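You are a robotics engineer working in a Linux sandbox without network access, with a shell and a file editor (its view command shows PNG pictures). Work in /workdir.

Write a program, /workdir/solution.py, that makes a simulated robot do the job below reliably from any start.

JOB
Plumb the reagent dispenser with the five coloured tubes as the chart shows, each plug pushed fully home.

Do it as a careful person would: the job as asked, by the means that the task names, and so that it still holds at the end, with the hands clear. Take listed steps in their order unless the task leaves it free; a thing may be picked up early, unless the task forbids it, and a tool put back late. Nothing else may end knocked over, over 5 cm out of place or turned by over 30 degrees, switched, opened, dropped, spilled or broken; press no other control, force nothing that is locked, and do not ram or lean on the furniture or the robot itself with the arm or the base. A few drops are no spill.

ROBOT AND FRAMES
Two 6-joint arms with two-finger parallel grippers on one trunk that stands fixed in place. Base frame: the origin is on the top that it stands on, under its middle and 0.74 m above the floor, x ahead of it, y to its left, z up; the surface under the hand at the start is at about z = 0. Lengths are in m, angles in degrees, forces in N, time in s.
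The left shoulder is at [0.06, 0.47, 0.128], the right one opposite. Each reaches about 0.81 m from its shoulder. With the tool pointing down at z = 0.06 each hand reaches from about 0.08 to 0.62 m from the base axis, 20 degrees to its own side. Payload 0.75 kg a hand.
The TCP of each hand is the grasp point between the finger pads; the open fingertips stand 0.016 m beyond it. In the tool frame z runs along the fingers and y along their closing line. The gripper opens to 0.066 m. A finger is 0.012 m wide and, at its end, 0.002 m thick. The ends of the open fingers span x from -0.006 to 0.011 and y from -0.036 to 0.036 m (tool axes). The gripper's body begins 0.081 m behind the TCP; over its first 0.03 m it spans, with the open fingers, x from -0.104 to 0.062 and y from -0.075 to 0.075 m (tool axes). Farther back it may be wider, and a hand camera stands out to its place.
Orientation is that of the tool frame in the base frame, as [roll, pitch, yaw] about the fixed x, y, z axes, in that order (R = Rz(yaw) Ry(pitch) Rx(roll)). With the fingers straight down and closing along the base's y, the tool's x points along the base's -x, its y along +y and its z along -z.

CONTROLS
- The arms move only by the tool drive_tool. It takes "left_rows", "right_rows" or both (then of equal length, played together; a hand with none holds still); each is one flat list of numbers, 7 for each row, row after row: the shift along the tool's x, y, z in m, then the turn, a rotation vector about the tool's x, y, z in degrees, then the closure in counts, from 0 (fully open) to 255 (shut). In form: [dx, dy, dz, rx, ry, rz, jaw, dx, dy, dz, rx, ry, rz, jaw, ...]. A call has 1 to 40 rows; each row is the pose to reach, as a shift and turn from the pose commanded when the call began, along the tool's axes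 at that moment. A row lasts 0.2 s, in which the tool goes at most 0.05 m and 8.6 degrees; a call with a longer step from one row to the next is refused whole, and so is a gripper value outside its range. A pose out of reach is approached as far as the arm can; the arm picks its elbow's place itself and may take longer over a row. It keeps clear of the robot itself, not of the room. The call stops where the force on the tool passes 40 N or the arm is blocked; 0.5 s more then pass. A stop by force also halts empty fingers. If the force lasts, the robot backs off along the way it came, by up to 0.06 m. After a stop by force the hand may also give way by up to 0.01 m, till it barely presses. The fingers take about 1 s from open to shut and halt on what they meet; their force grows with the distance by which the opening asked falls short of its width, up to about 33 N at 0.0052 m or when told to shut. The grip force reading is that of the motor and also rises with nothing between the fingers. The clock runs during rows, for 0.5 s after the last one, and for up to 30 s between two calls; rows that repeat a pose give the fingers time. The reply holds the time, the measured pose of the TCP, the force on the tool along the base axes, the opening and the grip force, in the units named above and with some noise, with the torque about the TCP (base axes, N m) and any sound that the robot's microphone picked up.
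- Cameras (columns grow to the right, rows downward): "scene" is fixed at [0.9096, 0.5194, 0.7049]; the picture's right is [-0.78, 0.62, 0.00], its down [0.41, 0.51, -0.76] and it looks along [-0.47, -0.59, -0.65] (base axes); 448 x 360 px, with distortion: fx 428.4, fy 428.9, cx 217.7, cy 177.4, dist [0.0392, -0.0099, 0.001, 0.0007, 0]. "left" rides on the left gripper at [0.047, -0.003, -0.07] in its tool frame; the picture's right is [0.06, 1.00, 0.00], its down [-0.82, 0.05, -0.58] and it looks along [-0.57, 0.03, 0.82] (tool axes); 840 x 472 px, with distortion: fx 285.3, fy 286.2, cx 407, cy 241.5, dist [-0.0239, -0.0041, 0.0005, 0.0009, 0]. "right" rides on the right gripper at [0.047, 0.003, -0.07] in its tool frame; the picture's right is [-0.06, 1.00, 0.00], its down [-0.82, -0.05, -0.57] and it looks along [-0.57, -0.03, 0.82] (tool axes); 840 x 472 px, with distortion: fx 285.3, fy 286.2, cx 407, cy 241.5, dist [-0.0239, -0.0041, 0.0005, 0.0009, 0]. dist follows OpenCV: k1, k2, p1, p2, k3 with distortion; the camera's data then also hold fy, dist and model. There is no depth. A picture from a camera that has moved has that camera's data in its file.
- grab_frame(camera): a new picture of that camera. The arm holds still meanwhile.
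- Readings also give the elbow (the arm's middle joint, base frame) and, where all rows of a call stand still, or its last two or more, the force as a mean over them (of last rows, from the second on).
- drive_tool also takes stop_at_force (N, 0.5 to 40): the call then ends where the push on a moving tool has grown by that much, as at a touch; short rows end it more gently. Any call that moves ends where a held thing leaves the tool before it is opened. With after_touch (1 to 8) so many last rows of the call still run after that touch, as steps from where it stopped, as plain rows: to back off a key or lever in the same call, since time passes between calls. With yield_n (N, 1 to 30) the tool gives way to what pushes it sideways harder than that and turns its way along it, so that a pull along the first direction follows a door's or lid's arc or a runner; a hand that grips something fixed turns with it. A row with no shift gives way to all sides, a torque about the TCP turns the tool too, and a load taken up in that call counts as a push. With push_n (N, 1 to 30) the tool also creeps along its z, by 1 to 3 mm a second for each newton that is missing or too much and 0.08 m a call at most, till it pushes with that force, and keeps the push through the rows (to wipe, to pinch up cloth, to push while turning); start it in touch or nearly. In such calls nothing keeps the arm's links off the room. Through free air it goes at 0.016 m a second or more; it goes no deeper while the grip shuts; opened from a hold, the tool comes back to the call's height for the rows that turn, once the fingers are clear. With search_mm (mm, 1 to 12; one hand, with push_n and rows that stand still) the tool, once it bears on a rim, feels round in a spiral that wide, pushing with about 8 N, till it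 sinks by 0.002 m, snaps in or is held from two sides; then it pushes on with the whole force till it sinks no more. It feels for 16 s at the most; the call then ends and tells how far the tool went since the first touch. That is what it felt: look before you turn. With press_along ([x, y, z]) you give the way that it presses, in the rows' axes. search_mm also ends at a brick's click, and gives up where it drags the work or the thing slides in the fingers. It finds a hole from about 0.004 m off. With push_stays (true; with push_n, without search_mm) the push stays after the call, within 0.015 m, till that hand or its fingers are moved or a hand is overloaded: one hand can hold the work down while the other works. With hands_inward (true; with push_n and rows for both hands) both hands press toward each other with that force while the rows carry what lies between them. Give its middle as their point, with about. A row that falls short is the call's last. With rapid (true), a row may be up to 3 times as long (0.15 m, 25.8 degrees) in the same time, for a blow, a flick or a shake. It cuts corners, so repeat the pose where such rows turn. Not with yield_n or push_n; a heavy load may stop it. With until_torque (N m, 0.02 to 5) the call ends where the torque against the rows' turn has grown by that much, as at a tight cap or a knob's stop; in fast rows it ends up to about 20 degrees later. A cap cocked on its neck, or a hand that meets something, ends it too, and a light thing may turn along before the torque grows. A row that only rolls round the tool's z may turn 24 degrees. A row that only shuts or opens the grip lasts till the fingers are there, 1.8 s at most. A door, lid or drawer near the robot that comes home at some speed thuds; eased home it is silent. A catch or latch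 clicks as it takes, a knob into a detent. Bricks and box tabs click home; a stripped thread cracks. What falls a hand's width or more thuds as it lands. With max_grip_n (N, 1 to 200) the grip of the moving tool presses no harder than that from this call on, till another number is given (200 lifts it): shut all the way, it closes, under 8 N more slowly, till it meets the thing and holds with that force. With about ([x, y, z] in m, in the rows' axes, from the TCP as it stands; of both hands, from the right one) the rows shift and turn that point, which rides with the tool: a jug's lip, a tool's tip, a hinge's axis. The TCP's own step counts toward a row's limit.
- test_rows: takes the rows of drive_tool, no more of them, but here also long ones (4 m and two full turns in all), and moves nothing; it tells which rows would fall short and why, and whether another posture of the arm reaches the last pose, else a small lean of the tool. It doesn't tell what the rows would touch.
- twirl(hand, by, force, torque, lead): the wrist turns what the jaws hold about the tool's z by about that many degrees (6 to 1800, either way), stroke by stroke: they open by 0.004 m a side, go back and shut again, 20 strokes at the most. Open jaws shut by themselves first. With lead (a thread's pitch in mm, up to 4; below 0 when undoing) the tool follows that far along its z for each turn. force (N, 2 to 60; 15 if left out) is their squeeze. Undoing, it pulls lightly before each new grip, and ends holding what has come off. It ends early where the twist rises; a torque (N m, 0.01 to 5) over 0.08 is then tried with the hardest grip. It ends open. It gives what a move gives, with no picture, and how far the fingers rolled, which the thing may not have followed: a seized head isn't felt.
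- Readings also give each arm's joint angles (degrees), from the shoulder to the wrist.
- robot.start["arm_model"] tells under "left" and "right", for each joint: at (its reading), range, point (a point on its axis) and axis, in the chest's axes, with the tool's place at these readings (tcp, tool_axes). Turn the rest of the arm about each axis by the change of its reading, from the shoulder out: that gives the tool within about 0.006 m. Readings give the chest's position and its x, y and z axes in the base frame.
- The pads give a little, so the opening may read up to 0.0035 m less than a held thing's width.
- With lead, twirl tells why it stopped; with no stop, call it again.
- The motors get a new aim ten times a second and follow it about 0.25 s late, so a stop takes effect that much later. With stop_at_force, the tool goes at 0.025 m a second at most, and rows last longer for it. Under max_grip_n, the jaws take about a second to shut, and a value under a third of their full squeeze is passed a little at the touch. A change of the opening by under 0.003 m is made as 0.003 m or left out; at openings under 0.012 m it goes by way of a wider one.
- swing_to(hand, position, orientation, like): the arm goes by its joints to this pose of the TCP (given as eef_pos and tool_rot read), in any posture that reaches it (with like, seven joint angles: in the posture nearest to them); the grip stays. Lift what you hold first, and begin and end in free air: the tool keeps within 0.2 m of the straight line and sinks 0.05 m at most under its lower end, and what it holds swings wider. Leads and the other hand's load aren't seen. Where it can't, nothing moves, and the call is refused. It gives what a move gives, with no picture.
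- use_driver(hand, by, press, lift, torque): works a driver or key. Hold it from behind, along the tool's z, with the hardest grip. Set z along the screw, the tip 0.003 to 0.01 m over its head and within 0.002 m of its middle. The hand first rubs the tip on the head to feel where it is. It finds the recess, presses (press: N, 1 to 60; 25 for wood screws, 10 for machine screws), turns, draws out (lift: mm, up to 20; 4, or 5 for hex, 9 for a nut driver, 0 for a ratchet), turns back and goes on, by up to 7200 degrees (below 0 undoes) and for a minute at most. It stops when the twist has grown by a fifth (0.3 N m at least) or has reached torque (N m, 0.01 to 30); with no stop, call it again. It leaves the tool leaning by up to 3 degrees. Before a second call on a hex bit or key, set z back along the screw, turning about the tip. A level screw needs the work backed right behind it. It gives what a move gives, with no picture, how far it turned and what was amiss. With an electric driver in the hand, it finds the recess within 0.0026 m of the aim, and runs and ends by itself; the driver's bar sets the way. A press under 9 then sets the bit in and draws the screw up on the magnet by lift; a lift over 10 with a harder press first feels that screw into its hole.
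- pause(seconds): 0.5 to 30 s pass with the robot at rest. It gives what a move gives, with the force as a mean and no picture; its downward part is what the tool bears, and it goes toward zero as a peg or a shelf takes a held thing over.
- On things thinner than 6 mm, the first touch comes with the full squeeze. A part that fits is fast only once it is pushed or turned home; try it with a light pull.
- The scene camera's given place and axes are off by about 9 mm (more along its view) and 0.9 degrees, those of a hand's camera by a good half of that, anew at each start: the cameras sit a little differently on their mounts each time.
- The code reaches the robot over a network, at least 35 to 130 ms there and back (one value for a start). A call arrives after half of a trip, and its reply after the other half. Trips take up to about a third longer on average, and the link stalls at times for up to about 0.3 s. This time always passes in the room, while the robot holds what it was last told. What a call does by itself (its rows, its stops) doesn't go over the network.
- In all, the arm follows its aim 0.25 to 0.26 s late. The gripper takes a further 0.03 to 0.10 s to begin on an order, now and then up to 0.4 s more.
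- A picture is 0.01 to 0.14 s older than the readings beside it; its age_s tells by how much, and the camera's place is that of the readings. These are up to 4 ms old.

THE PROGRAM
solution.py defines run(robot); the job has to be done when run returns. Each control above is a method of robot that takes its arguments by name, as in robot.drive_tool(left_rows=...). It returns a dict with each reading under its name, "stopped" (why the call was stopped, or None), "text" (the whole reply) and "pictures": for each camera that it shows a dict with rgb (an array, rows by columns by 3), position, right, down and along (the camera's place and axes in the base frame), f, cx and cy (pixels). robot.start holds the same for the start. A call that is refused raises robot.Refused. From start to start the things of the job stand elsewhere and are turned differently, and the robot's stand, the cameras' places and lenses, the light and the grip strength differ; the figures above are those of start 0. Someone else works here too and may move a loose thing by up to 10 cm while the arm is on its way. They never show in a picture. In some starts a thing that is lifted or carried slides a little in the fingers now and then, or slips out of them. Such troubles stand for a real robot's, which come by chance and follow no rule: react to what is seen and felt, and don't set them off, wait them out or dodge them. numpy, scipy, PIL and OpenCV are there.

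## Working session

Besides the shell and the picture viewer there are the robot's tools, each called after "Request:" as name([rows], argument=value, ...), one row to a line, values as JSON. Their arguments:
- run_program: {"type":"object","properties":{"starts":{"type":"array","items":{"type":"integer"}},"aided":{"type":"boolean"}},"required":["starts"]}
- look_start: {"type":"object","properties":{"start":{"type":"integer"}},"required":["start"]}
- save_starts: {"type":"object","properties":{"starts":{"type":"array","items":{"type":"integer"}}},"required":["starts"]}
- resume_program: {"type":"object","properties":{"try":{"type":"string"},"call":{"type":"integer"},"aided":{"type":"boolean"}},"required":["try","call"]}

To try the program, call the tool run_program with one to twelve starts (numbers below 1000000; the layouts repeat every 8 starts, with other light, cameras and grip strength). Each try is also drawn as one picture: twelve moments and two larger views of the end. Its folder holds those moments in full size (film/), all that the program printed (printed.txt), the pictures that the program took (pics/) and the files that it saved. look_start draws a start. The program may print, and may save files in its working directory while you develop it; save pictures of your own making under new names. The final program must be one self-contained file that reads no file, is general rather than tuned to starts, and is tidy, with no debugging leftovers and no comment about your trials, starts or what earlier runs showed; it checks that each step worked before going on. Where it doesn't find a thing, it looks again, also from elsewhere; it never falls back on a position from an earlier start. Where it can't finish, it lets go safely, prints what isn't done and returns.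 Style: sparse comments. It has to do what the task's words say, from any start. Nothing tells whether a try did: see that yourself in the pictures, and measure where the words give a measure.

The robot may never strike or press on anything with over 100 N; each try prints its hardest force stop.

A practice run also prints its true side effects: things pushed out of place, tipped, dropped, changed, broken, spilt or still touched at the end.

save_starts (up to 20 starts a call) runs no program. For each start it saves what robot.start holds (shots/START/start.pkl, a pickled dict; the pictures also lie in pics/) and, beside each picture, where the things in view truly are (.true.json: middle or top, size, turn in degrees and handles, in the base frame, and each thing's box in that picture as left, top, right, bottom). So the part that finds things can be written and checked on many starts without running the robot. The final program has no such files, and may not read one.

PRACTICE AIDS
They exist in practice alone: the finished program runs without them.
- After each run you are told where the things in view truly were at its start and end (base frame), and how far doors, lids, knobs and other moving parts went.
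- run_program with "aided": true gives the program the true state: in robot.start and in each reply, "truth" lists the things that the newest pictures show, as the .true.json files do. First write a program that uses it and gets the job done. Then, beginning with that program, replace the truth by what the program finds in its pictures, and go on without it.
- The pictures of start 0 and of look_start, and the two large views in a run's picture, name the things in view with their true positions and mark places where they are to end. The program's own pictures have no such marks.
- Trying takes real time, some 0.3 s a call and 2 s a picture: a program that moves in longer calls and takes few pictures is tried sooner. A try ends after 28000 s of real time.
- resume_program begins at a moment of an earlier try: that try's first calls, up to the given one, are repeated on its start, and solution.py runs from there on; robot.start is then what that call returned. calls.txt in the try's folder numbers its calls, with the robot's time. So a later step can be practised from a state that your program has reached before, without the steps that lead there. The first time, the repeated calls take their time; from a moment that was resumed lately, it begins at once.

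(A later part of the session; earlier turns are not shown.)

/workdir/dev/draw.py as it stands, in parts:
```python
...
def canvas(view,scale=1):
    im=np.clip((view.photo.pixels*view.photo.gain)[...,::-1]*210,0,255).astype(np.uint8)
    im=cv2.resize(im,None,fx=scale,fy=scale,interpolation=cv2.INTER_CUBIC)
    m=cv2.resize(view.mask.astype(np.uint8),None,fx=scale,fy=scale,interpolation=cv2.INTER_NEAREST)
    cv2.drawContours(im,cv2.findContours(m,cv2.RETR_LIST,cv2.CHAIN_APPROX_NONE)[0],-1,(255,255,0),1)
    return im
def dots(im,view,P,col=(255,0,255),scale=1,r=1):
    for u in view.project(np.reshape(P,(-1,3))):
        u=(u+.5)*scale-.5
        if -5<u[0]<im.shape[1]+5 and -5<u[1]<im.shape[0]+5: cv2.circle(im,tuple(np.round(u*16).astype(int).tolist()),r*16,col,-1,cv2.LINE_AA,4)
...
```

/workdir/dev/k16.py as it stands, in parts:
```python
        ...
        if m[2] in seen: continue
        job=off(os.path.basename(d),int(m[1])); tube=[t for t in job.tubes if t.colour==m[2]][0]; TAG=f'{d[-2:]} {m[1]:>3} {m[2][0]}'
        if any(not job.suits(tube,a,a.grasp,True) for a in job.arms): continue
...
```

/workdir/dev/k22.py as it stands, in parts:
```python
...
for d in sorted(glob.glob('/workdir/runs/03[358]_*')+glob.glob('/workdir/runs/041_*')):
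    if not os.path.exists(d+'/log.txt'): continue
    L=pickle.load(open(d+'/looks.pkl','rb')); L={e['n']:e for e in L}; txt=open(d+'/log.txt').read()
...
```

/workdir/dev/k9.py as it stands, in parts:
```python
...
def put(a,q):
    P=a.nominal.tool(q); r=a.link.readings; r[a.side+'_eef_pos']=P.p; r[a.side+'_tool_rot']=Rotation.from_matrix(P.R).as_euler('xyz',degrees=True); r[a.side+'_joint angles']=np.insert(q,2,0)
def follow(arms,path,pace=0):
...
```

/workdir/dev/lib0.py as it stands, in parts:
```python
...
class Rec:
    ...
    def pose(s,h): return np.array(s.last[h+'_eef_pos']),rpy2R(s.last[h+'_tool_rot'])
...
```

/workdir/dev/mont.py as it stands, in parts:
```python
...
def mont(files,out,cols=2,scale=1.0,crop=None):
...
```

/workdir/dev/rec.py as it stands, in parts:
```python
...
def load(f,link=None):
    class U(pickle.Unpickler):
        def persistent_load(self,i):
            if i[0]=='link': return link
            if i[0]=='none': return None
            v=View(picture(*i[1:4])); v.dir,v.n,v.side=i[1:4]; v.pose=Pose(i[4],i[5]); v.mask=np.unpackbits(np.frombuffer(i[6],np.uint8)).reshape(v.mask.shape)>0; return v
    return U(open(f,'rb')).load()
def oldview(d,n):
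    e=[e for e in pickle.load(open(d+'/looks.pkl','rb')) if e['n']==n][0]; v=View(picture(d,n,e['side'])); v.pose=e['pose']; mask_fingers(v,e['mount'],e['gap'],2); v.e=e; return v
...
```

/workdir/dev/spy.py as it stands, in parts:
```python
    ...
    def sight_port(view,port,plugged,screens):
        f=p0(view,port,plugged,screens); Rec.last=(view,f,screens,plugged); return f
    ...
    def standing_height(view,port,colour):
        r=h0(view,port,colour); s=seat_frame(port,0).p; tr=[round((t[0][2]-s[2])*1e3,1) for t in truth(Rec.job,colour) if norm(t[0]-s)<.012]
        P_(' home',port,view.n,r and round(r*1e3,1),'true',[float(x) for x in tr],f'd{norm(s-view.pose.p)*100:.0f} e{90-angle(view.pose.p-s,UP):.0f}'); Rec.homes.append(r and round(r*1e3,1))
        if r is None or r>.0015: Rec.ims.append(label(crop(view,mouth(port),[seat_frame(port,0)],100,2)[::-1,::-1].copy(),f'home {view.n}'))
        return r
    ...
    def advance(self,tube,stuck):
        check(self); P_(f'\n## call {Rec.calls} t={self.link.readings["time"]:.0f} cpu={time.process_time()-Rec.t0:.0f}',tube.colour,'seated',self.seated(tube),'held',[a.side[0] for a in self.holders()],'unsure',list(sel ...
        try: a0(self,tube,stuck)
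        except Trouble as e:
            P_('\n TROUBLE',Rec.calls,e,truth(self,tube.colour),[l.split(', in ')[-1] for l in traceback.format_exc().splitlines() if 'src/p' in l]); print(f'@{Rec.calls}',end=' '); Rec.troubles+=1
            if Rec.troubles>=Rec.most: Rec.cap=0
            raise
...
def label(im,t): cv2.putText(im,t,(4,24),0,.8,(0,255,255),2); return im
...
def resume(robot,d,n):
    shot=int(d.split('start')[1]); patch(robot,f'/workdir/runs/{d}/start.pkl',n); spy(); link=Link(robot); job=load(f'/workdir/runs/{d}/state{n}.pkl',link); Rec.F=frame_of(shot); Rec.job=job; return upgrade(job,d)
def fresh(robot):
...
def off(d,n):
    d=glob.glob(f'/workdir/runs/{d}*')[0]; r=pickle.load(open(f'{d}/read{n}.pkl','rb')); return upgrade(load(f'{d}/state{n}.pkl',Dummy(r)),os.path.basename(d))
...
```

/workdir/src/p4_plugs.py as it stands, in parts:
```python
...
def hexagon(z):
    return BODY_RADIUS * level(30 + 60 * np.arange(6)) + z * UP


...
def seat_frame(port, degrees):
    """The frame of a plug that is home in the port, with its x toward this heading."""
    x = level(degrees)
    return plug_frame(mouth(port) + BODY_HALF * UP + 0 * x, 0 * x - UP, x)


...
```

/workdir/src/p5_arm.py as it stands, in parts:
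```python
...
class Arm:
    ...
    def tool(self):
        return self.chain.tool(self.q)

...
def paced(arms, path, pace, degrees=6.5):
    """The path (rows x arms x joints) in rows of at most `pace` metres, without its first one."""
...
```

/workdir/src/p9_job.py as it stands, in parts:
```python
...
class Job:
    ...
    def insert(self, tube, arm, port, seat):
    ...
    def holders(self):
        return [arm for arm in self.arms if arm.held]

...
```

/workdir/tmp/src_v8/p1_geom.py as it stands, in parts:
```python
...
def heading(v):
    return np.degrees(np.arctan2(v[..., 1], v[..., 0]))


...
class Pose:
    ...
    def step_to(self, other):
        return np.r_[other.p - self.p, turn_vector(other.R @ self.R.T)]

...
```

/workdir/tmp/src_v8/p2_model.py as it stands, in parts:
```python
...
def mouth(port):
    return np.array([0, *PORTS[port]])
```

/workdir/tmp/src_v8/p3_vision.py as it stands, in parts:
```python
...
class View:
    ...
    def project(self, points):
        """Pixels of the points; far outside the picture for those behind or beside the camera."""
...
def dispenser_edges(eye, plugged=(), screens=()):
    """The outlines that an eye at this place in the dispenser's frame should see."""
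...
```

View /workdir/tmp/m.png

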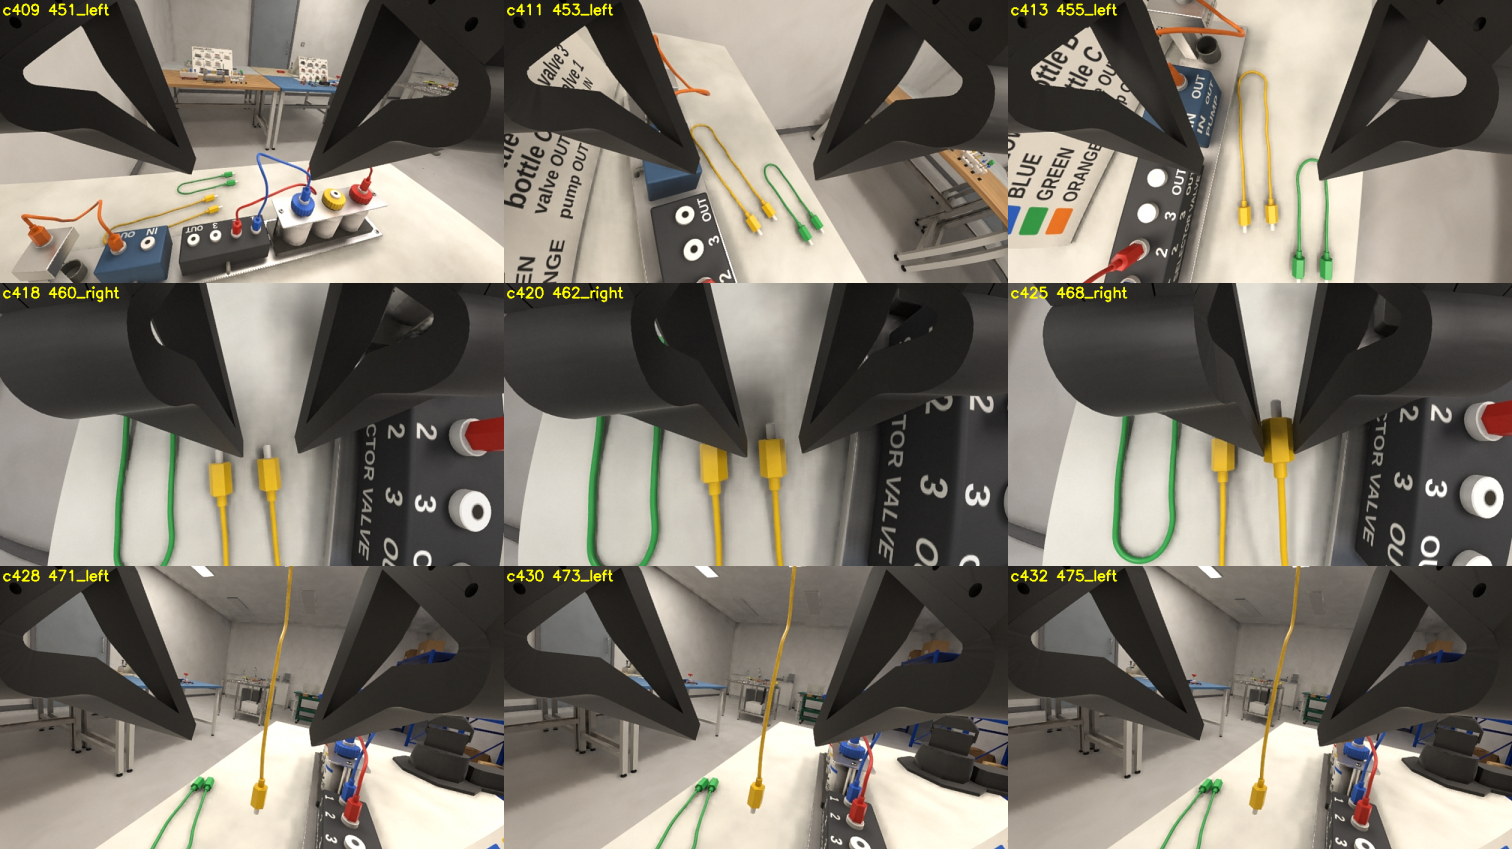

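```bash
cd /workdir/dev; cat > k23.py <<'E'
"""the held plug's path when a tube is first lifted"""
import sys
from spy import *
class Stop(Exception): pass
def follow(arms,path,pace=0):
    a=arms[0]
    if not a.held: a.link.readings=dict(a.link.readings); put(a,path[-1,0]); return
    p=core.paced(arms,np.concatenate([[[a.q]],path]),.01)[:,0]; P=(a.chain.tool(p)@a.held.frame).p; TR.append(P); put(a,path[-1,0]); LEGS.append(len(P))
def put(a,q):
    T=a.nominal.tool(q); r=a.link.readings; r[a.side+'_eef_pos']=T.p; r[a.side+'_tool_rot']=Rotation.from_matrix(T.R).as_euler('xyz',degrees=True); r[a.side+'_joint angles']=np.insert(q,2,0)
core.follow=follow
def take(*a): raise Stop
Job.take_hanging=take
for r in sys.argv[1:]:
  for d in sorted(glob.glob('/workdir/runs/'+r+'*')):
    txt=open(d+'/log.txt').read(); seen=set()
    for m in re.finditer(r"## call (\d+) t=\d+ cpu=\d+ (\w+) seated \[\] held \['.'\]",txt):
        if m[2] in seen: continue
        seen.add(m[2]); job=off(os.path.basename(d),int(m[1])); tube=[t for t in job.tubes if t.colour==m[2]][0]; TR=[]; LEGS=[]; T0=time.process_time()
        a=job.holders()[0]; p0=(a.tool@a.held.frame).p
        try: job.advance(tube,False)
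        except Stop: pass
        except Exception as e: print(repr(e))
        if not TR: continue
        P=np.vstack(TR)-p0*[1,1,0]; I=[np.argmax(P[:,2]>z) for z in (.06,.1,.15,.2,.25,.3,.35,.4) if P[:,2].max()>z]
        print(d[-2:],f'{m[1]:>3}',m[2][0],a.side[0],f'L{tube.length*100:.0f} x{p0[0]*100:.0f} legs{len(LEGS)} cpu{time.process_time()-T0:.0f} maxdx {P[P[:,2]<tube.length*.9,0].max()*100:.0f} |',' '.join(f'{P[i,0]*100:.0f},{P[i,1]*100:.0f}' for i in I),'| end',(P[-1]*100).round(),flush=True)
E
time python k23.py 055 041
```

```text
72  50 o r L29 x19 legs2 cpu1 maxdx -0 | -1,2 -1,3 -1,5 -1,5 -1,5 -0,3 0,0 | end [-10.  29.  35.]
72 180 b l L30 x21 legs2 cpu1 maxdx -0 | -0,-2 -1,-3 -1,-5 -1,-6 -1,-5 -0,-4 1,-1 | end [ -9. -22.  36.]
72 286 r r L43 x9 legs2 cpu1 maxdx 2 | 1,-1 2,-3 2,0 2,3 2,4 2,5 2,6 2,5 | end [-0. 20. 49.]
72 425 y r L40 x10 legs1 cpu4 maxdx 18 | 6,-5 13,-13 17,-19 18,-23 16,-18 13,-12 11,-9 8,-5 | end [-2. -3. 49.]
73  48 o r L29 x19 legs2 cpu1 maxdx 1 | 0,1 0,3 0,4 1,4 1,4 1,3 0,0 4,15 | end [-8. 44. 36.]
73 159 b l L30 x21 legs2 cpu1 maxdx 1 | -0,-1 0,-2 0,-3 1,-4 1,-3 1,-2 1,-0 | end [ -7. -30.  36.]
73 284 r r L43 x12 legs1 cpu1 maxdx 4 | 1,1 2,3 3,5 3,6 4,7 4,7 4,7 3,6 | end [ 2.  4. 50.]
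73 410 g l L28 x12 legs2 cpu1 maxdx -0 | -0,-0 -0,-1 -1,-2 -1,-2 -1,-2 -0,-1 | end [-2. 10. 34.]
73 557 y l L40 x10 legs2 cpu1 maxdx 3 | 1,-1 1,-3 2,-4 3,-5 3,-6 3,-6 3,-5 2,-4 | end [ 7. -3. 53.]
74  49 o r L29 x19 legs2 cpu2 maxdx 0 | -0,2 -0,5 -0,6 -0,7 0,7 1,6 1,1 | end [-7. 31. 36.]
74 180 b l L30 x15 legs2 cpu1 maxdx 0 | -0,-2 -0,-4 -0,-5 -0,-6 0,-6 1,-4 1,-1 | end [ -3. -28.  36.]
74 291 r r L43 x13 legs2 cpu1 maxdx 3 | 1,1 1,2 2,3 3,4 3,4 3,4 3,3 2,3 | end [-1. 11. 49.]
74 434 y l L40 x13 legs1 cpu1 maxdx -0 | -0,-1 -1,-3 -1,-4 -1,-4 -1,-4 -1,-4 -2,-3 -2,-1 | end [-2.  1. 47.]
74 575 g r L28 x20 legs2 cpu2 maxdx 9 | 2,0 4,1 6,1 8,1 9,1 10,1 10,0 9,-0 | end [-9. 14. 37.]
75  55 o r L29 x19 legs2 cpu1 maxdx 1 | -0,2 -0,4 0,6 0,7 1,7 1,5 1,-0 | end [-10.  38.  35.]
75 168 b l L30 x18 legs2 cpu1 maxdx 1 | -0,-2 -0,-3 0,-5 0,-6 1,-5 1,-4 1,-2 | end [ -7. -24.  39.]
75 279 r r L43 x13 legs2 cpu1 maxdx 3 | 1,1 2,2 2,3 3,4 3,4 3,4 3,4 3,4 | end [-6.  8. 54.]
75 413 y l L40 x9 legs2 cpu1 maxdx 1 | 1,1 1,3 1,1 1,-2 1,-3 1,-4 1,-4 1,-3 | end [ 3. -7. 47.]
75 563 g r L28 x17 legs2 cpu3 maxdx 11 | 2,-1 6,-1 9,-2 10,-2 11,-2 11,-1 11,-1 10,-0 | end [-8. 12. 41.]
76  55 o r L29 x18 legs2 cpu1 maxdx -0 | -0,2 -0,4 -0,5 -0,6 -0,5 0,4 1,0 | end [-9. 33. 35.]
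76 165 b l L30 x18 legs2 cpu1 maxdx -0 | -1,-2 -1,-3 -2,-5 -2,-5 -1,-5 -1,-4 0,-1 | end [ -7. -16.  36.]
76 309 r r L43 x12 legs2 cpu1 maxdx 3 | 1,1 1,2 2,3 3,4 3,4 3,4 3,4 2,3 | end [-3. 18. 49.]
76 463 y l L40 x10 legs1 cpu3 maxdx 6 | -0,-1 0,-3 1,-3 2,-4 4,-4 5,-3 6,-2 6,-0 | end [-0.  4. 53.]
76 607 g l L28 x19 legs2 cpu2 maxdx 0 | 0,-0 0,-0 -1,-1 -2,-3 -3,-4 -2,-4 -2,-3 -0,-0 | end [-7.  6. 41.]
78  70 o r L29 x18 legs2 cpu1 maxdx -0 | -1,1 -1,2 -1,3 -1,4 -1,4 -0,2 0,0 | end [-4. 32. 36.]
78 178 b l L30 x14 legs2 cpu1 maxdx 0 | -0,-1 -0,-2 -0,-3 0,-4 0,-3 1,-2 1,-1 | end [  2. -29.  36.]
78 300 r r L43 x12 legs1 cpu1 maxdx 6 | 1,1 2,3 3,4 4,5 5,6 5,5 6,5 5,4 | end [ 5.  1. 50.]
78 420 g l L28 x20 legs2 cpu1 maxdx -0 | -0,-0 -0,-1 -0,-2 -0,-2 -0,-2 -0,-1 | end [-9.  6. 34.]
78 549 y l L40 x12 legs2 cpu1 maxdx 2 | 0,-1 1,-3 1,-4 2,-5 2,-5 2,-5 2,-5 1,-4 | end [  5. -10.  50.]
79  49 o r L29 x17 legs2 cpu2 maxdx -0 | -0,1 -1,3 -1,4 -1,4 -0,4 0,3 1,0 | end [-6. 30. 36.]
79 153 b l L30 x21 legs2 cpu2 maxdx 2 | 0,-1 1,-2 1,-3 2,-3 2,-3 1,-2 1,-1 0,-4 | end [-11. -32.  39.]
79 273 r r L43 x12 legs2 cpu1 maxdx 2 | 0,1 1,3 1,4 2,5 2,5 2,5 2,4 1,3 | end [ 5. -5. 50.]
79 393 g l L28 x18 legs2 cpu1 maxdx -0 | -0,-1 -0,-1 -0,-2 -0,-2 -0,-2 -0,-1 | end [-2.  8. 34.]
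79 528 y l L40 x13 legs2 cpu3 maxdx 4 | 1,-1 2,-3 3,-5 3,-6 4,-6 4,-7 4,-6 4,-6 | end [ 4. -7. 57.]
56  57 o r L29 x19 legs2 cpu1 maxdx -0 | -1,2 -1,3 -1,5 -1,5 -1,5 -0,3 0,0 | end [-9. 29. 35.]
56 138 b l L30 x17 legs2 cpu1 maxdx -0 | -0,-2 -1,-3 -1,-5 -1,-5 -0,-5 0,-4 1,-1 | end [ -6. -25.  36.]
56 236 r r L43 x9 legs2 cpu1 maxdx 2 | 1,-1 2,-3 2,-0 2,3 2,4 2,5 2,6 2,5 | end [-0. 19. 49.]
56 325 y r L40 x9 legs1 cpu4 maxdx 12 | 5,-3 12,-6 12,-6 11,-6 9,-4 6,-3 5,-3 4,-3 | end [-0. -3. 49.]
57  45 o r L29 x19 legs2 cpu1 maxdx 1 | -0,1 0,3 0,4 1,4 1,4 1,2 0,0 4,15 | end [-8. 44. 36.]
57 127 b l L30 x21 legs2 cpu1 maxdx 1 | -0,-1 0,-2 0,-3 1,-3 1,-3 1,-2 0,-1 | end [-11. -31.  36.]
57 214 r r L43 x12 legs2 cpu1 maxdx 3 | 1,1 2,3 2,4 3,4 3,5 3,5 3,4 2,3 | end [ 2.  7. 50.]
57 390 g l L28 x12 legs2 cpu1 maxdx -0 | -0,-1 -0,-1 -1,-2 -1,-2 -1,-2 -1,-1 | end [ 1. 10. 34.]
57 480 y l L40 x13 legs2 cpu1 maxdx 1 | 0,-1 0,-3 1,-4 1,-5 1,-5 1,-5 1,-4 1,-3 | end [  1. -13.  47.]
58  46 o r L29 x19 legs2 cpu1 maxdx 0 | -0,2 -0,5 -1,7 -0,8 0,8 1,6 1,1 | end [-9. 34. 36.]
58 155 b l L30 x19 legs2 cpu1 maxdx 0 | -0,-2 -0,-4 -0,-6 -0,-6 0,-6 1,-4 1,-1 | end [ -7. -28.  36.]
58 240 r r L43 x13 legs2 cpu2 maxdx 8 | 8,0 8,1 7,3 7,4 6,4 5,5 4,4 3,3 | end [-1.  8. 49.]
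58 334 y l L40 x13 legs1 cpu1 maxdx 0 | 0,-1 0,-3 0,-4 0,-5 -0,-6 -1,-6 -1,-6 -2,-6 | end [-4. -3. 50.]
58 421 g r L28 x20 legs2 cpu2 maxdx 4 | 1,0 2,1 3,2 4,2 4,2 4,2 4,2 3,1 | end [-9. 14. 37.]
59  55 o r L29 x16 legs2 cpu1 maxdx 1 | -0,2 0,4 0,6 1,6 1,6 1,4 1,1 | end [-4. 35. 36.]
60  53 o r L29 x18 legs2 cpu1 maxdx 0 | -0,2 -0,3 -0,5 -0,5 0,5 0,3 1,0 | end [-6. 29. 36.]
60 139 b l L30 x19 legs2 cpu2 maxdx -0 | -0,-1 -1,-3 -1,-4 -1,-5 -1,-5 -0,-4 0,-2 | end [ -7. -13.  39.]
60 224 r r L43 x12 legs2 cpu1 maxdx 3 | 0,1 1,2 2,3 3,4 3,4 3,4 3,4 2,3 | end [-3. 18. 49.]
60 314 y l L40 x10 legs1 cpu3 maxdx 8 | 1,-2 2,-3 4,-4 7,-3 6,-4 6,-3 4,-2 2,-1 | end [-1.  4. 53.]
60 407 g l L28 x19 legs2 cpu2 maxdx -0 | -0,-1 -0,-2 -0,-3 -0,-4 -0,-3 -0,-3 -0,-2 -0,-0 | end [-4.  6. 41.]
62  59 o r L29 x18 legs2 cpu1 maxdx -0 | -1,1 -1,3 -1,4 -1,4 -1,4 -0,3 0,0 | end [-7. 37. 36.]
62 141 b l L30 x14 legs2 cpu1 maxdx 1 | -0,-1 -0,-2 -0,-3 0,-4 1,-3 1,-2 1,-0 | end [ -1. -28.  36.]
62 230 r r L43 x13 legs1 cpu1 maxdx 5 | 1,1 2,3 3,4 4,5 5,5 5,5 5,5 5,4 | end [ 4.  1. 49.]
62 330 g l L28 x20 legs2 cpu1 maxdx -0 | -0,-0 -0,-1 -0,-2 -0,-2 -0,-2 -0,-1 | end [-3.  6. 34.]
62 422 y l L40 x12 legs2 cpu1 maxdx 2 | 0,-1 1,-3 1,-4 2,-5 2,-5 2,-5 2,-4 1,-4 | end [  4. -10.  50.]
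63  49 o r L29 x17 legs2 cpu1 maxdx -0 | -0,1 -1,3 -1,4 -1,4 -0,4 0,3 1,0 | end [-7. 33. 36.]
63 132 b l L30 x21 legs2 cpu1 maxdx 1 | -0,-1 0,-2 1,-3 1,-3 1,-3 1,-2 0,-1 | end [-11. -32.  36.]
63 238 r r L43 x12 legs1 cpu1 maxdx 4 | 0,1 1,2 2,3 3,4 3,4 3,4 3,3 3,2 | end [ 2. -2. 50.]
63 358 g l L28 x18 legs2 cpu2 maxdx -0 | -0,-1 -0,-1 -0,-2 -0,-2 -0,-2 -0,-1 | end [-2.  8. 34.]
63 452 y l L40 x13 legs2 cpu2 maxdx 4 | 1,-1 2,-3 3,-4 3,-6 4,-6 4,-6 4,-6 4,-5 | end [ -3. -13.  47.]
real	1m40.226s
user	1m38.912s
sys	0m1.248s
```

```bash
cd /workdir/dev; python - <<'E'
from spy import *
L=pickle.load(open('/workdir/runs/055_start76/looks.pkl','rb')); last=None
for e in L:
    T=[t['centre'][2] for t in e['truth'] or [] if t['name']=='orange plug' and abs(t['centre'][1]-.222)<.004 and t['centre'][2]<.125 and t['centre'][2]>.11]
    if T and T!=last: print(e['call'],e['n'],T); last=T
ims=[]
for s,n in ((74,192),(75,162),(78,161),(79,151),(76,170),(73,160)):
    d=f'/workdir/runs/055_start{s}'; v=oldview(d,n); pl={p:'red' for p in PORTS}; pl.update({'nozzle':'orange','pump OUT':'orange','pump IN':'green','valve OUT':'green'})
    f=sight_port(v,'nozzle',pl,[]); w=v.at(f.frame); h=standing_height(w,'nozzle','orange')
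    im=canvas(w,4)
    for g in dispenser_edges(w.pose.p,pl,[]): dots(im,w,g.points,(0,255,0),4)
    dots(im,w,seat_frame('nozzle',heading(w.pose.p-mouth('nozzle'))).out(np.r_[hexagon(-BODY_HALF)]),(255,0,255),4)
    u=(w.project(mouth('nozzle')+.008*UP)*4).astype(int); ims.append(label(cv2.copyMakeBorder(im,300,300,300,300,0)[u[1]+50:u[1]+550,u[0]+50:u[0]+550][::-1,::-1].copy(),f'{s} {h*1e3:.1f} {(v.pose.step_to(f.frame)*1e3)[:3].round(1)}'))
mont.mont(ims,'/workdir/tmp/m.png',3,1)
E
grep -A12 "## call 5[0-9][0-9].*yellow seated \['" ../runs/055_start76/log.txt | cut -c1-260 | head -40; grep -B6 -A3 TROUBLE ../runs/055_start74/log.txt | cut -c1-260;  grep -B8 -A3 "TROUBLE 630" ../runs/055_start76/log.txt | cut -c1-260
```

```text
104 34 [0.123]
110 35 [0.116]
752 162 [0.118]
815 182 [0.116]
## call 533 t=790 cpu=121 yellow seated ['valve 3'] held ['r'] unsure [] 
 held r 125 gap 0.0127 pad [-7.1  0.  -1.5] lean 52.8 chg 0.6 0.7 53/0.63 T 53
 port bottle B hd -176 fix [ 0.9 -0.4  0.4  0.3  0.2  0.2] 50 0.74 tip [0.2 1.4 4.7] tilt 1.2
 [1N 9.4 ] [4N 6.3 ] held r 126 gap 0.0127 pad [-7.2  0.  -1.4] lean 53.2 chg 0.2 0.4 55/0.59 T 52/54
 [8N 4.5 ] [11N 3.8 ] [14N 3.4 ] [17N -1.5 ] [20N -2.2 ] [23N -4.1 ] [26N -5.4 ] [0N -5.4 ] home bottle B 127 4.9 true [4.0] d12 e18

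 TROUBLE 558 the plug in bottle B is not home [([-0.001, -0.225, 0.134], -85.0, 2), ([0.0, 0.0, 0.07], -125.0, 0)] ['advance', 'insert', 'push_home']

## call 558 t=823 cpu=125 yellow seated ['valve 3', 'bottle B'] held [] unsure ['bottle B'] 
 home bottle B 128 5.0 true [4.0] d13 e20
 [8N 3.9 ] [11N 0.1 snap] [0N 0.2 ] home bottle B 129 0.1 true [-1.0] d13 e17
 <OFF c581 [ 0.1 -0.8  1.6 -0.1 -0.7  0.4] >
 traced [130, 131, 132, 133, 134] {'orange': 820, 'blue': 855, 'red': 1016, 'yellow': 1331} cpu 5

## call 591 t=881 cpu=133 green seated [] held [] unsure [] 
 <drag l c598 857 deepest 22> <drag l c599 201 deepest 22> follow 137 [-1.6  0.8 -0.1  1.9 -1.5  0.4] tilt 90
 <drag l c601 1423 deepest 21> follow 138 [-0.2 -0.6 -0.4 -0.2 -1.2 -0.2] tilt 90
 <drag l c603 1576 deepest 37> <drag l c605 1953 deepest 37> held l 139 gap 0.0146 pad [ 1.6  0.1 -6.4] lean 46.0 chg 4.8 1.2 46/0.51 T -132/46

## call 607 t=916 cpu=136 green seated [] held ['l'] unsure [] 
 <drag l c607 579 deepest 20> <OFF c608 [-0.1 -0.6  1.3 -0.1  0.1 -0.5] > hanging want [0.11 0.06 0.13] at [0.12  0.063 0.163] held l [0.117 0.036 0.405] [ 0.14 -0.47  0.87] tilt 28 cost 1.7 lean 47 clear 15
 hanging want [0.11 0.06 0.13] at [0.16  0.075 0.161] held l [0.139 0.077 0.408] [0.5  0.3  0.81] tilt 11 cost 11.4 lean 65 clear 6
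 hanging want [0.11 0.06 0.1 ] at [0.117 0.066 0.1  ] held l [0.091 0.062 0.345] [0.5  0.3  0.81] tilt 12 cost 16.2 lean 47 clear -11
 hanging want [0.11 0.06 0.13] at [0.11  0.061 0.13 ] held l [0.087 0.059 0.377] [0.5  0.3  0.81] tilt 15 cost 11.0 lean 59 clear 6
 follow 148 [-2.9  1.9  5.9 -5.3  9.5 -0.3] tilt 9
 <drag r c634 684 deepest 17> follow 149 [ 1.  -2.6  0.1 -3.6 -1.   0.5] tilt 6
 <drag r c636 760 deepest 16>
 TROUBLE 638 a pose is out of reach [([0.108, 0.06, 0.136], 25.0, 8), ([0.082, 0.061, 0.384], -49.0, 145)] ['advance', 'catch', 'take_hanging', 'close_in', 'settle', 'slide', 'straight']

## call 638 t=1018 cpu=145 green seated [] held ['l'] unsure [] 
 hanging want [0.11 0.06 0.1 ] at [0.163 0.073 0.13 ] held l [0.142 0.078 0.374] [0.51 0.29 0.81] tilt 20 cost 12.6 lean 65 clear 16
## call 607 t=916 cpu=136 green seated [] held ['l'] unsure [] 
 <drag l c607 579 deepest 20> <OFF c608 [-0.1 -0.6  1.3 -0.1  0.1 -0.5] > hanging want [0.11 0.06 0.13] at [0.12  0.063 0.163] held l [0.117 0.036 0.405] [ 0.14 -0.47  0.87] tilt 28 cost 1.7 lean 47 clear 15
 follow 143 [ 1.9  2.8  0.5 -6.6  5.3  6.1] tilt 22
 follow 144 [-1.7 -0.3  0.6 -1.   1.7 -0.4] tilt 20
 follow 145 [ 6.2  0.9 -5.4 -0.1  7.  -5.7] tilt 13
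 follow 146 [ 24.6  -2.4  -3.6 -11.4   2.4  27.9] tilt 15
 follow 147 [ 22.4  -4.3   9.3 -11.6   2.4  29.1] tilt 20

 TROUBLE 630 the plug moves away from the hand [([0.116, 0.067, 0.183], -141.0, 25), ([0.117, 0.039, 0.409], -73.0, 151)] ['advance', 'catch', 'take_hanging', 'close_in']

## call 630 t=948 cpu=157 green seated [] held ['l'] unsure [] 
 <drag r c630 521 deepest 7> hanging want [0.14 0.06 0.13] at [0.149 0.065 0.154] held l [0.149 0.035 0.406] [ 0.13 -0.47  0.87] tilt 22 cost 1.4 lean 53 clear 16
```

View /workdir/tmp/m.png

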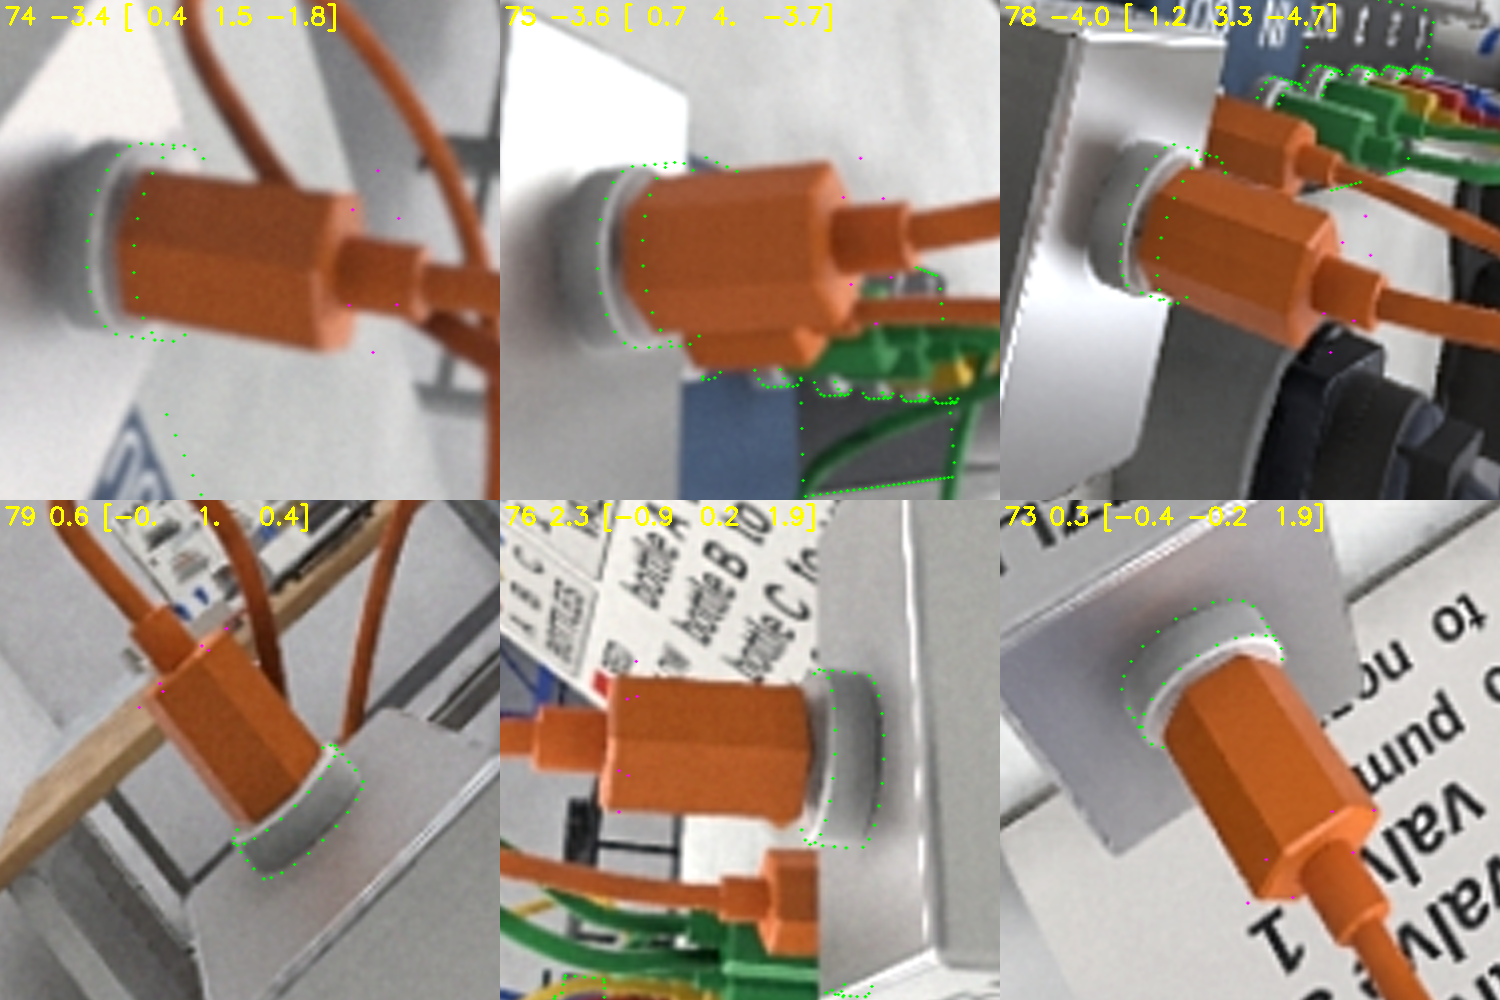

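```bash
cd /workdir && ls && wc -l src/p*.py && cat src/p8_plan.py
```

```text
__pycache__
build.py
dev
pics
runs
shots
solution.py
src
start0
stub.sh
tmp
   329 src/p1_geom.py
    44 src/p2_model.py
   410 src/p3_vision.py
   267 src/p4_plugs.py
   239 src/p5_arm.py
   190 src/p6_room.py
   229 src/p7_survey.py
   202 src/p8_plan.py
   627 src/p9_job.py
  2537 total


# ---------------------------------------------------------------- choosing poses

PAD = np.array([0.0025, 0, 0.0125])
LEAN = 53.0
HOVER = 0.0145
OPEN = 0.029
HEADINGS = np.arange(0, 360, 5.0)


def grasp_pose(lean=LEAN, flip=0.0, yaw=0.0):
    """The tool in a plug's frame, leaning by so many degrees from the plug's axis toward its x."""
    R = rx(yaw) @ ry(-lean) @ rz(flip)
    return Pose(-0.0015 * UP - R @ PAD, R)


def well_placed(grasp):
    """Whether the pads are on the plug's body, with the camera on the side of its nose."""
    pad = grasp.out(PAD)
    return grasp.R[1, 1] > 0.9 and -0.012 < pad[0] < 0.006 and -0.01 < pad[2] < 0.005


def finger_room(frame, others):
    """How far to the -y and the +y side of a plug the fingers should come down, so as to pass between it and the others."""
    near = [p[1] for other in others if abs((p := frame.into(other.frame.p))[2]) < 0.025 and abs(p[0]) < 0.012]
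    return [max(min([OPEN / 2] + [abs(y) / 2 - 0.001 for y in near if y * sign > 0]), 0.0085) for sign in (-1, 1)]


class Planner:
    def __init__(self, room):
        self.room, self.arms = room, room.arms

    def ease(self, arm, tools, gap, solids=None):
        """How much room the arm has with the tool in these poses, in metres; nearness to a joint's limit counts as less."""
        q = arm.chain.solve(tools)
        ease = 0.002 * arm.chain.slack(q).clip(-10, 10)
        able = ease > 0
        if able.any():
            ease[able] = np.minimum(ease[able], self.room.free(arm, q[able], solids, gap=gap, tips=False))
        return ease

    def seat_ease(self, arm, port, grasp, solids):
        """For each of HEADINGS, the room that the arm has while it pushes a plug into the port."""
        seats = seat_frame(port, HEADINGS) @ grasp
        return np.min([self.ease(arm, tools, 0.02, solids) for tools in (seats.shifted(-0.001 * UP), seats.shifted(0.04 * UP), seats.back(0.035))], 0)

    def brushing(self, arm, tools, gap):
        """What speaks against these poses of the tool, as they are among the fitted tubes."""
        q = arm.chain.solve(tools)
        return np.where(np.isnan(q).any(-1), 1.0, 100 * self.room.brush(arm, np.nan_to_num(q), gap=gap).sum(-1))

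    def best_seat(self, arm, port, grasp, partner, near=None):
        """The plug's frame in the port that suits the arm best, and the room it then has; `partner` is the tube's other port."""
        seats = seat_frame(port, HEADINGS)
        ease = self.seat_ease(arm, port, grasp, self.room.solids(set(self.room.plugged) - {port} | {partner}))
        q = arm.chain.solve(seats @ grasp)
        cost = 6 * np.exp(-ease / 0.005) + np.exp(-arm.chain.slack(q) / 15) + 0.5 * level(HEADINGS) @ unit(mouth(partner) - mouth(port))
        tools = seats @ grasp
        cost += sum(self.brushing(arm, way, 0.02) for way in (tools, tools.shifted(0.04 * UP), tools.back(0.05), tools.back(0.1))) / 3
        eyes = (tools @ arm.mount).p + HOVER * UP
        cost += 3 * hidden_by([stem(other)[0] for other in self.room.plugged if other != port], mouth(port), eyes)
        best = np.argmin(cost + np.nan_to_num(norm(q - (q if near is None else near))) / 200)
        return seats[best], ease[best]

    def seat_room(self, arm, grasp, port, partner):
        """The room that the arm has when it pushes a plug that is held like this into the port; below zero if it can't."""
        sound = 35 < angle(grasp.R[:, 2], UP) < 79 and well_placed(grasp)
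        return self.best_seat(arm, port, grasp, partner)[1] if sound else -1.0

    def schedule(self, wanted, plugs, stacked):
        """Orders the tubes and shares out their ports so that the hands have most room: (colour, {arm: port}).

        Other things being equal, upper tubes go before lower ones and outer ones before inner ones.
        """
        bare = {(arm, port): self.seat_ease(arm, port, grasp_pose(), self.room.solids(())) for arm in self.arms for port in PORTS}
        beside = {(arm, port, other): self.seat_ease(arm, port, grasp_pose(), stem(other))
                  for arm, port in bare for other in PORTS if 0 < abs(PORTS[other][0] - PORTS[port][0]) < 0.12}

        def cost(arm, port, taken, done):
            ease = np.min([bare[arm, port]] + [beside.get((arm, port, other), bare[arm, port]) for other in taken], 0).max()
            arches = sum(np.prod([PORTS[end][0] - PORTS[port][0] for end in wanted[colour]]) < 0 for colour in done)
            return 6 * np.exp(-ease / 0.003) + arches

        plans = {frozenset(): (0.0, [])}
        for count in range(len(COLOURS)):
            for done, (sum_so_far, steps) in [item for item in plans.items() if len(item[0]) == count]:
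                taken = [port for colour in done for port in wanted[colour]]
                for colour, (a, b), flip in itertools.product(COLOURS, (self.arms, self.arms[::-1]), (1, -1)):
                    first, second = wanted[colour][::flip]
                    crossed = (a.side == "left") == (PORTS[first][0] < PORTS[second][0])
                    total = sum_so_far + cost(a, first, taken, done) + cost(b, second, taken + [first], done)
                    total += 0.5 * crossed + 2 * first.startswith("bottle") + 0.8 * sum(lower == colour and upper not in done for upper, lower in stacked)
                    total += 0.05 * count * max([0] + [abs(plug.frame.p[1]) for plug in plugs[colour]])
                    if colour not in done and total < plans.get(done | {colour}, (np.inf,))[0]:
                        plans[done | {colour}] = (total, steps + [(colour, {a: first, b: second})])
        return plans[frozenset(COLOURS)][1]

    def grasps(self, arm, plug, others=(), cord=None, near=None):
        """The arm's ways to take the plug, the best first: cost, the plug's frame, and the tool in it."""
        if plug.lying:
            g = grid(lean=(LEAN, 47, 60, 70, 80, 90, 105, 120), flip=(0, 180), yaw=(0, -12, 12, -24, 24), roll=(0,))
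        else:
            g = grid(lean=(LEAN, 47, 59, 65, 75, 90, 115), flip=(0, 180), yaw=(0,), roll=np.arange(0, 360, 10))
        frames = plug_frame(plug.frame.p, plug.axis) @ Pose(np.zeros((len(g["roll"]), 3)), rz(g["roll"]))
        # A hanging plug is taken deeper into the fingers, as it is hard to tell how far off it is.
        grasps = grasp_pose(g["lean"], g["flip"], g["yaw"]).shifted([-0.004 if cord else 0, 0, 0])
        tools = frames @ grasps
        ease = np.minimum(self.ease(arm, tools, 0.03), self.ease(arm, tools.back(0.05), 0.03))
        able = np.nonzero(ease > 0.001)[0]
        q = arm.chain.solve(tools[able])
        apart = [self.room.apart(arm, postures, gap=0.03) for postures in (q, arm.chain.solve(tools[able].back(0.05)))]
        ease[able] = np.minimum(ease[able], np.min(apart, 0) - 0.01)
        cost = np.abs(g["lean"] - LEAN) / 10 + g["flip"] / 60 + np.abs(g["yaw"]) / 12 + 4 * np.exp(-ease / 0.005) + 30 * plug.clutter
        cost[able] += 2 * np.exp(-self.room.free(arm, q, others, gap=0.028).clip(0) / 0.003) + norm(q - (q if near is None else near)) / 100
        cost[able] += (self.brushing(arm, tools[able], 0.03) + self.brushing(arm, tools[able].back(0.05), 0.03)) / 2
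        if cord and len(able):
            cost[able] += 6 * np.exp(-self.room.free(arm, q, [cord], gap=0.036).clip(-0.002) / 0.005)
        return [(cost[k], frames[k], grasps[k]) for k in np.argsort(cost) if ease[k] > 0.001]

    def grasps_for(self, arm, plug, port, partner, **scene):
        """Like `grasps`, with more cost for those that leave little or no room at the port."""
        ways, rooms = [], {}
        for cost, frame, grasp in self.grasps(arm, plug, **scene)[:40]:
            kind = round(angle(grasp.R[:, 2], UP) / 3), grasp.R[1, 1] > 0
            if kind not in rooms:
                rooms[kind] = self.seat_room(arm, grasp, port, partner)
            ways.append((cost + 3 * np.exp(-max(rooms[kind], 0) / 0.004), frame, grasp))
        return sorted(ways, key=lambda way: way[0])

    def catch_costs(self, arm, place, near):
        """The tool's poses for taking a plug that hangs straight down at the place, and what speaks against each."""
        tools = plug_frame(place + 0 * level(HEADINGS), 0 * level(HEADINGS) - UP, level(HEADINGS)) @ grasp_pose()
        q = np.nan_to_num(arm.chain.solve(tools))
        cost = 6 * np.exp(-self.ease(arm, tools, 0.03).clip(-0.002) / 0.007) + norm(q - near).clip(0, 200) / 100
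        cost += self.brushing(arm, tools, 0.03).clip(0, 20)
        return tools, ndimage.uniform_filter1d(cost, 5, mode="wrap")

    def hanging_holds(self, holder, rotations, offsets, middle, near, avoid):
        """Poses for the holder's tool with the places where the free plug then hangs, the best first.

        With the tool in one of the `rotations`, the free plug hangs at that one's offset from it. The other hand
        has to take it, in a posture like `near`; the tube is then to go to `middle`. Places like those in `avoid` come later.
        """
        catcher = self.room.other(holder)
        g = grid(x=(0.11, 0.14, 0.17), y=np.arange(-0.24, 0.25, 0.03), z=(0.07, 0.1, 0.13, 0.17))
        places = np.c_[g["x"], g["y"], g["z"]]
        catching = np.array([self.catch_costs(catcher, place, near)[1].min() for place in places])
        catching += np.abs(g["y"] - middle[1]) / 0.15 + g["z"] / 0.2 + 0.3 * self.room.random.random(len(places))
        catching += 4 * np.exp(-self.room.thicket.distance(places[:, None] + np.arange(0, 0.2, 0.02)[:, None] * UP).min(1) / 0.025)
        catching += sum(np.exp(-norm(places - place) / 0.04) for place in avoid)
        holds, bending = [], 0.8 * (1 - (rotations @ holder.held.axis)[:, 2])
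        for k in np.argsort(catching)[:60]:
            tools = Pose(places[k] - offsets, rotations)
            q = holder.chain.solve(tools)
            cost = 6 * np.exp(-holder.chain.slack(q).clip(-20) / 8) + np.nan_to_num(norm(q - holder.q)) / 200 + bending
            best = np.argsort(cost)[:40]
            best = best[(holder.chain.slack(q[best]) > 0) & (self.room.free(holder, q[best]) > 0.02)]
            holds += [(cost[j] + catching[k], tools[j], places[k]) for j in best[:1]]
        return [hold[1:] for hold in sorted(holds, key=lambda hold: hold[0])]

    def waiting_postures(self, arm, port, partner, busy, tether):
        """Where the arm may wait near its port, while the other one in the `busy` postures plugs in the tube's other end."""
        seat, _ = self.best_seat(arm, port, arm.grasp, partner, arm.q)
        g = grid(x=np.arange(-0.12, 0.19, 0.03), y=np.arange(-0.15, 0.16, 0.03), z=(0.03, 0.06, 0.1, 0.14, 0.18), yaw=(0, -30, 30))
        shifts = np.c_[g["x"], g["y"], g["z"]]
        tools = Pose(seat.p + shifts, rz(g["yaw"]) @ seat.R) @ arm.grasp
        q = arm.chain.solve(tools)
        able = (self.ease(arm, tools, 0.015) > 0.015) & (norm(arm.tail(q) - seat_frame(partner, 0).out(TAIL)) < tether - 0.03)
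        q, cost = q[able], (norm(shifts) / 0.05 + np.abs(g["yaw"]) / 60)[able]
        apart = np.min([self.room.apart(arm, q, theirs) for theirs in busy], 0)
        cost += 4 * np.exp(-apart / 0.01) + 2 * self.brushing(arm, tools[able], 0.015)
        return [q[k] for k in np.argsort(cost) if apart[k] > 0.005]

    def resting_poses(self, arm, takers, origin, stretch, litter):
        """Poses of the tool that lay its plug on the open table, the best first.

        One of the `takers`, if any, is to grip it well there. The tube comes from `origin`, and needs `stretch` of table;
        `litter` tells what lies around places.
        """
        yaws = np.arange(0, 360, 15)
        g = grid(x=(0.08, 0.1, 0.125), y=np.arange(-0.45, 0.43, 0.03), yaw=yaws)
        places = np.c_[g["x"], g["y"], np.full(len(g["x"]), BODY_FLAT)]
        retakes, costs = plug_frame(places, level(g["yaw"])) @ grasp_pose(), []
        for taker in takers:
            ease = np.minimum(self.ease(taker, retakes, 0.03), self.ease(taker, retakes.back(0.05), 0.03))
            costs.append(12 * np.exp(-ease.clip(0) / 0.004) + self.brushing(taker, retakes, 0.03))
        cost = ndimage.uniform_filter1d(np.min(costs or [0 * g["x"]], 0).reshape(-1, len(yaws)), 3, mode="wrap").ravel()
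        drawn = (places - origin) * [1, 1, 0]
        cost += (angle(drawn, level(g["yaw"])) / 45) ** 2 + np.maximum(stretch - norm(drawn), 0) / 0.05
        spots = places[::len(yaws)]
        curtains = np.linspace(origin * [1, 1, 0], spots, 12, axis=1)[:, :, None] + np.arange(0, 0.2, 0.03)[:, None] * UP
        cost += (30 * litter(spots) + 2 * np.exp(-self.room.thicket.distance(curtains).min((1, 2)) / 0.02)).repeat(len(yaws))
        options = []
        for dip, rise in ((0, 0.0025), (15, 0.005), (45, 0.012)):
            tools = plug_frame(places + rise * UP, (rz(g["yaw"]) @ ry(dip))[..., 0]) @ arm.grasp
            ease = np.minimum(self.ease(arm, tools, 0.03), self.ease(arm, tools.shifted(0.03 * UP), 0.03))
            able = np.nonzero(ease > 0.002)[0]
            q = arm.chain.solve(tools[able])
            own = dip / 25 + 3 * np.exp(-ease[able] / 0.004) + norm(q - arm.q) / 150 + self.brushing(arm, tools[able], 0.03)
            options += [(total, tools[k]) for k, total, apart in zip(able, cost[able] + own, self.room.apart(arm, q)) if apart > 0.01]
        return [tool for _, tool in sorted(options, key=lambda option: option[0])]
```

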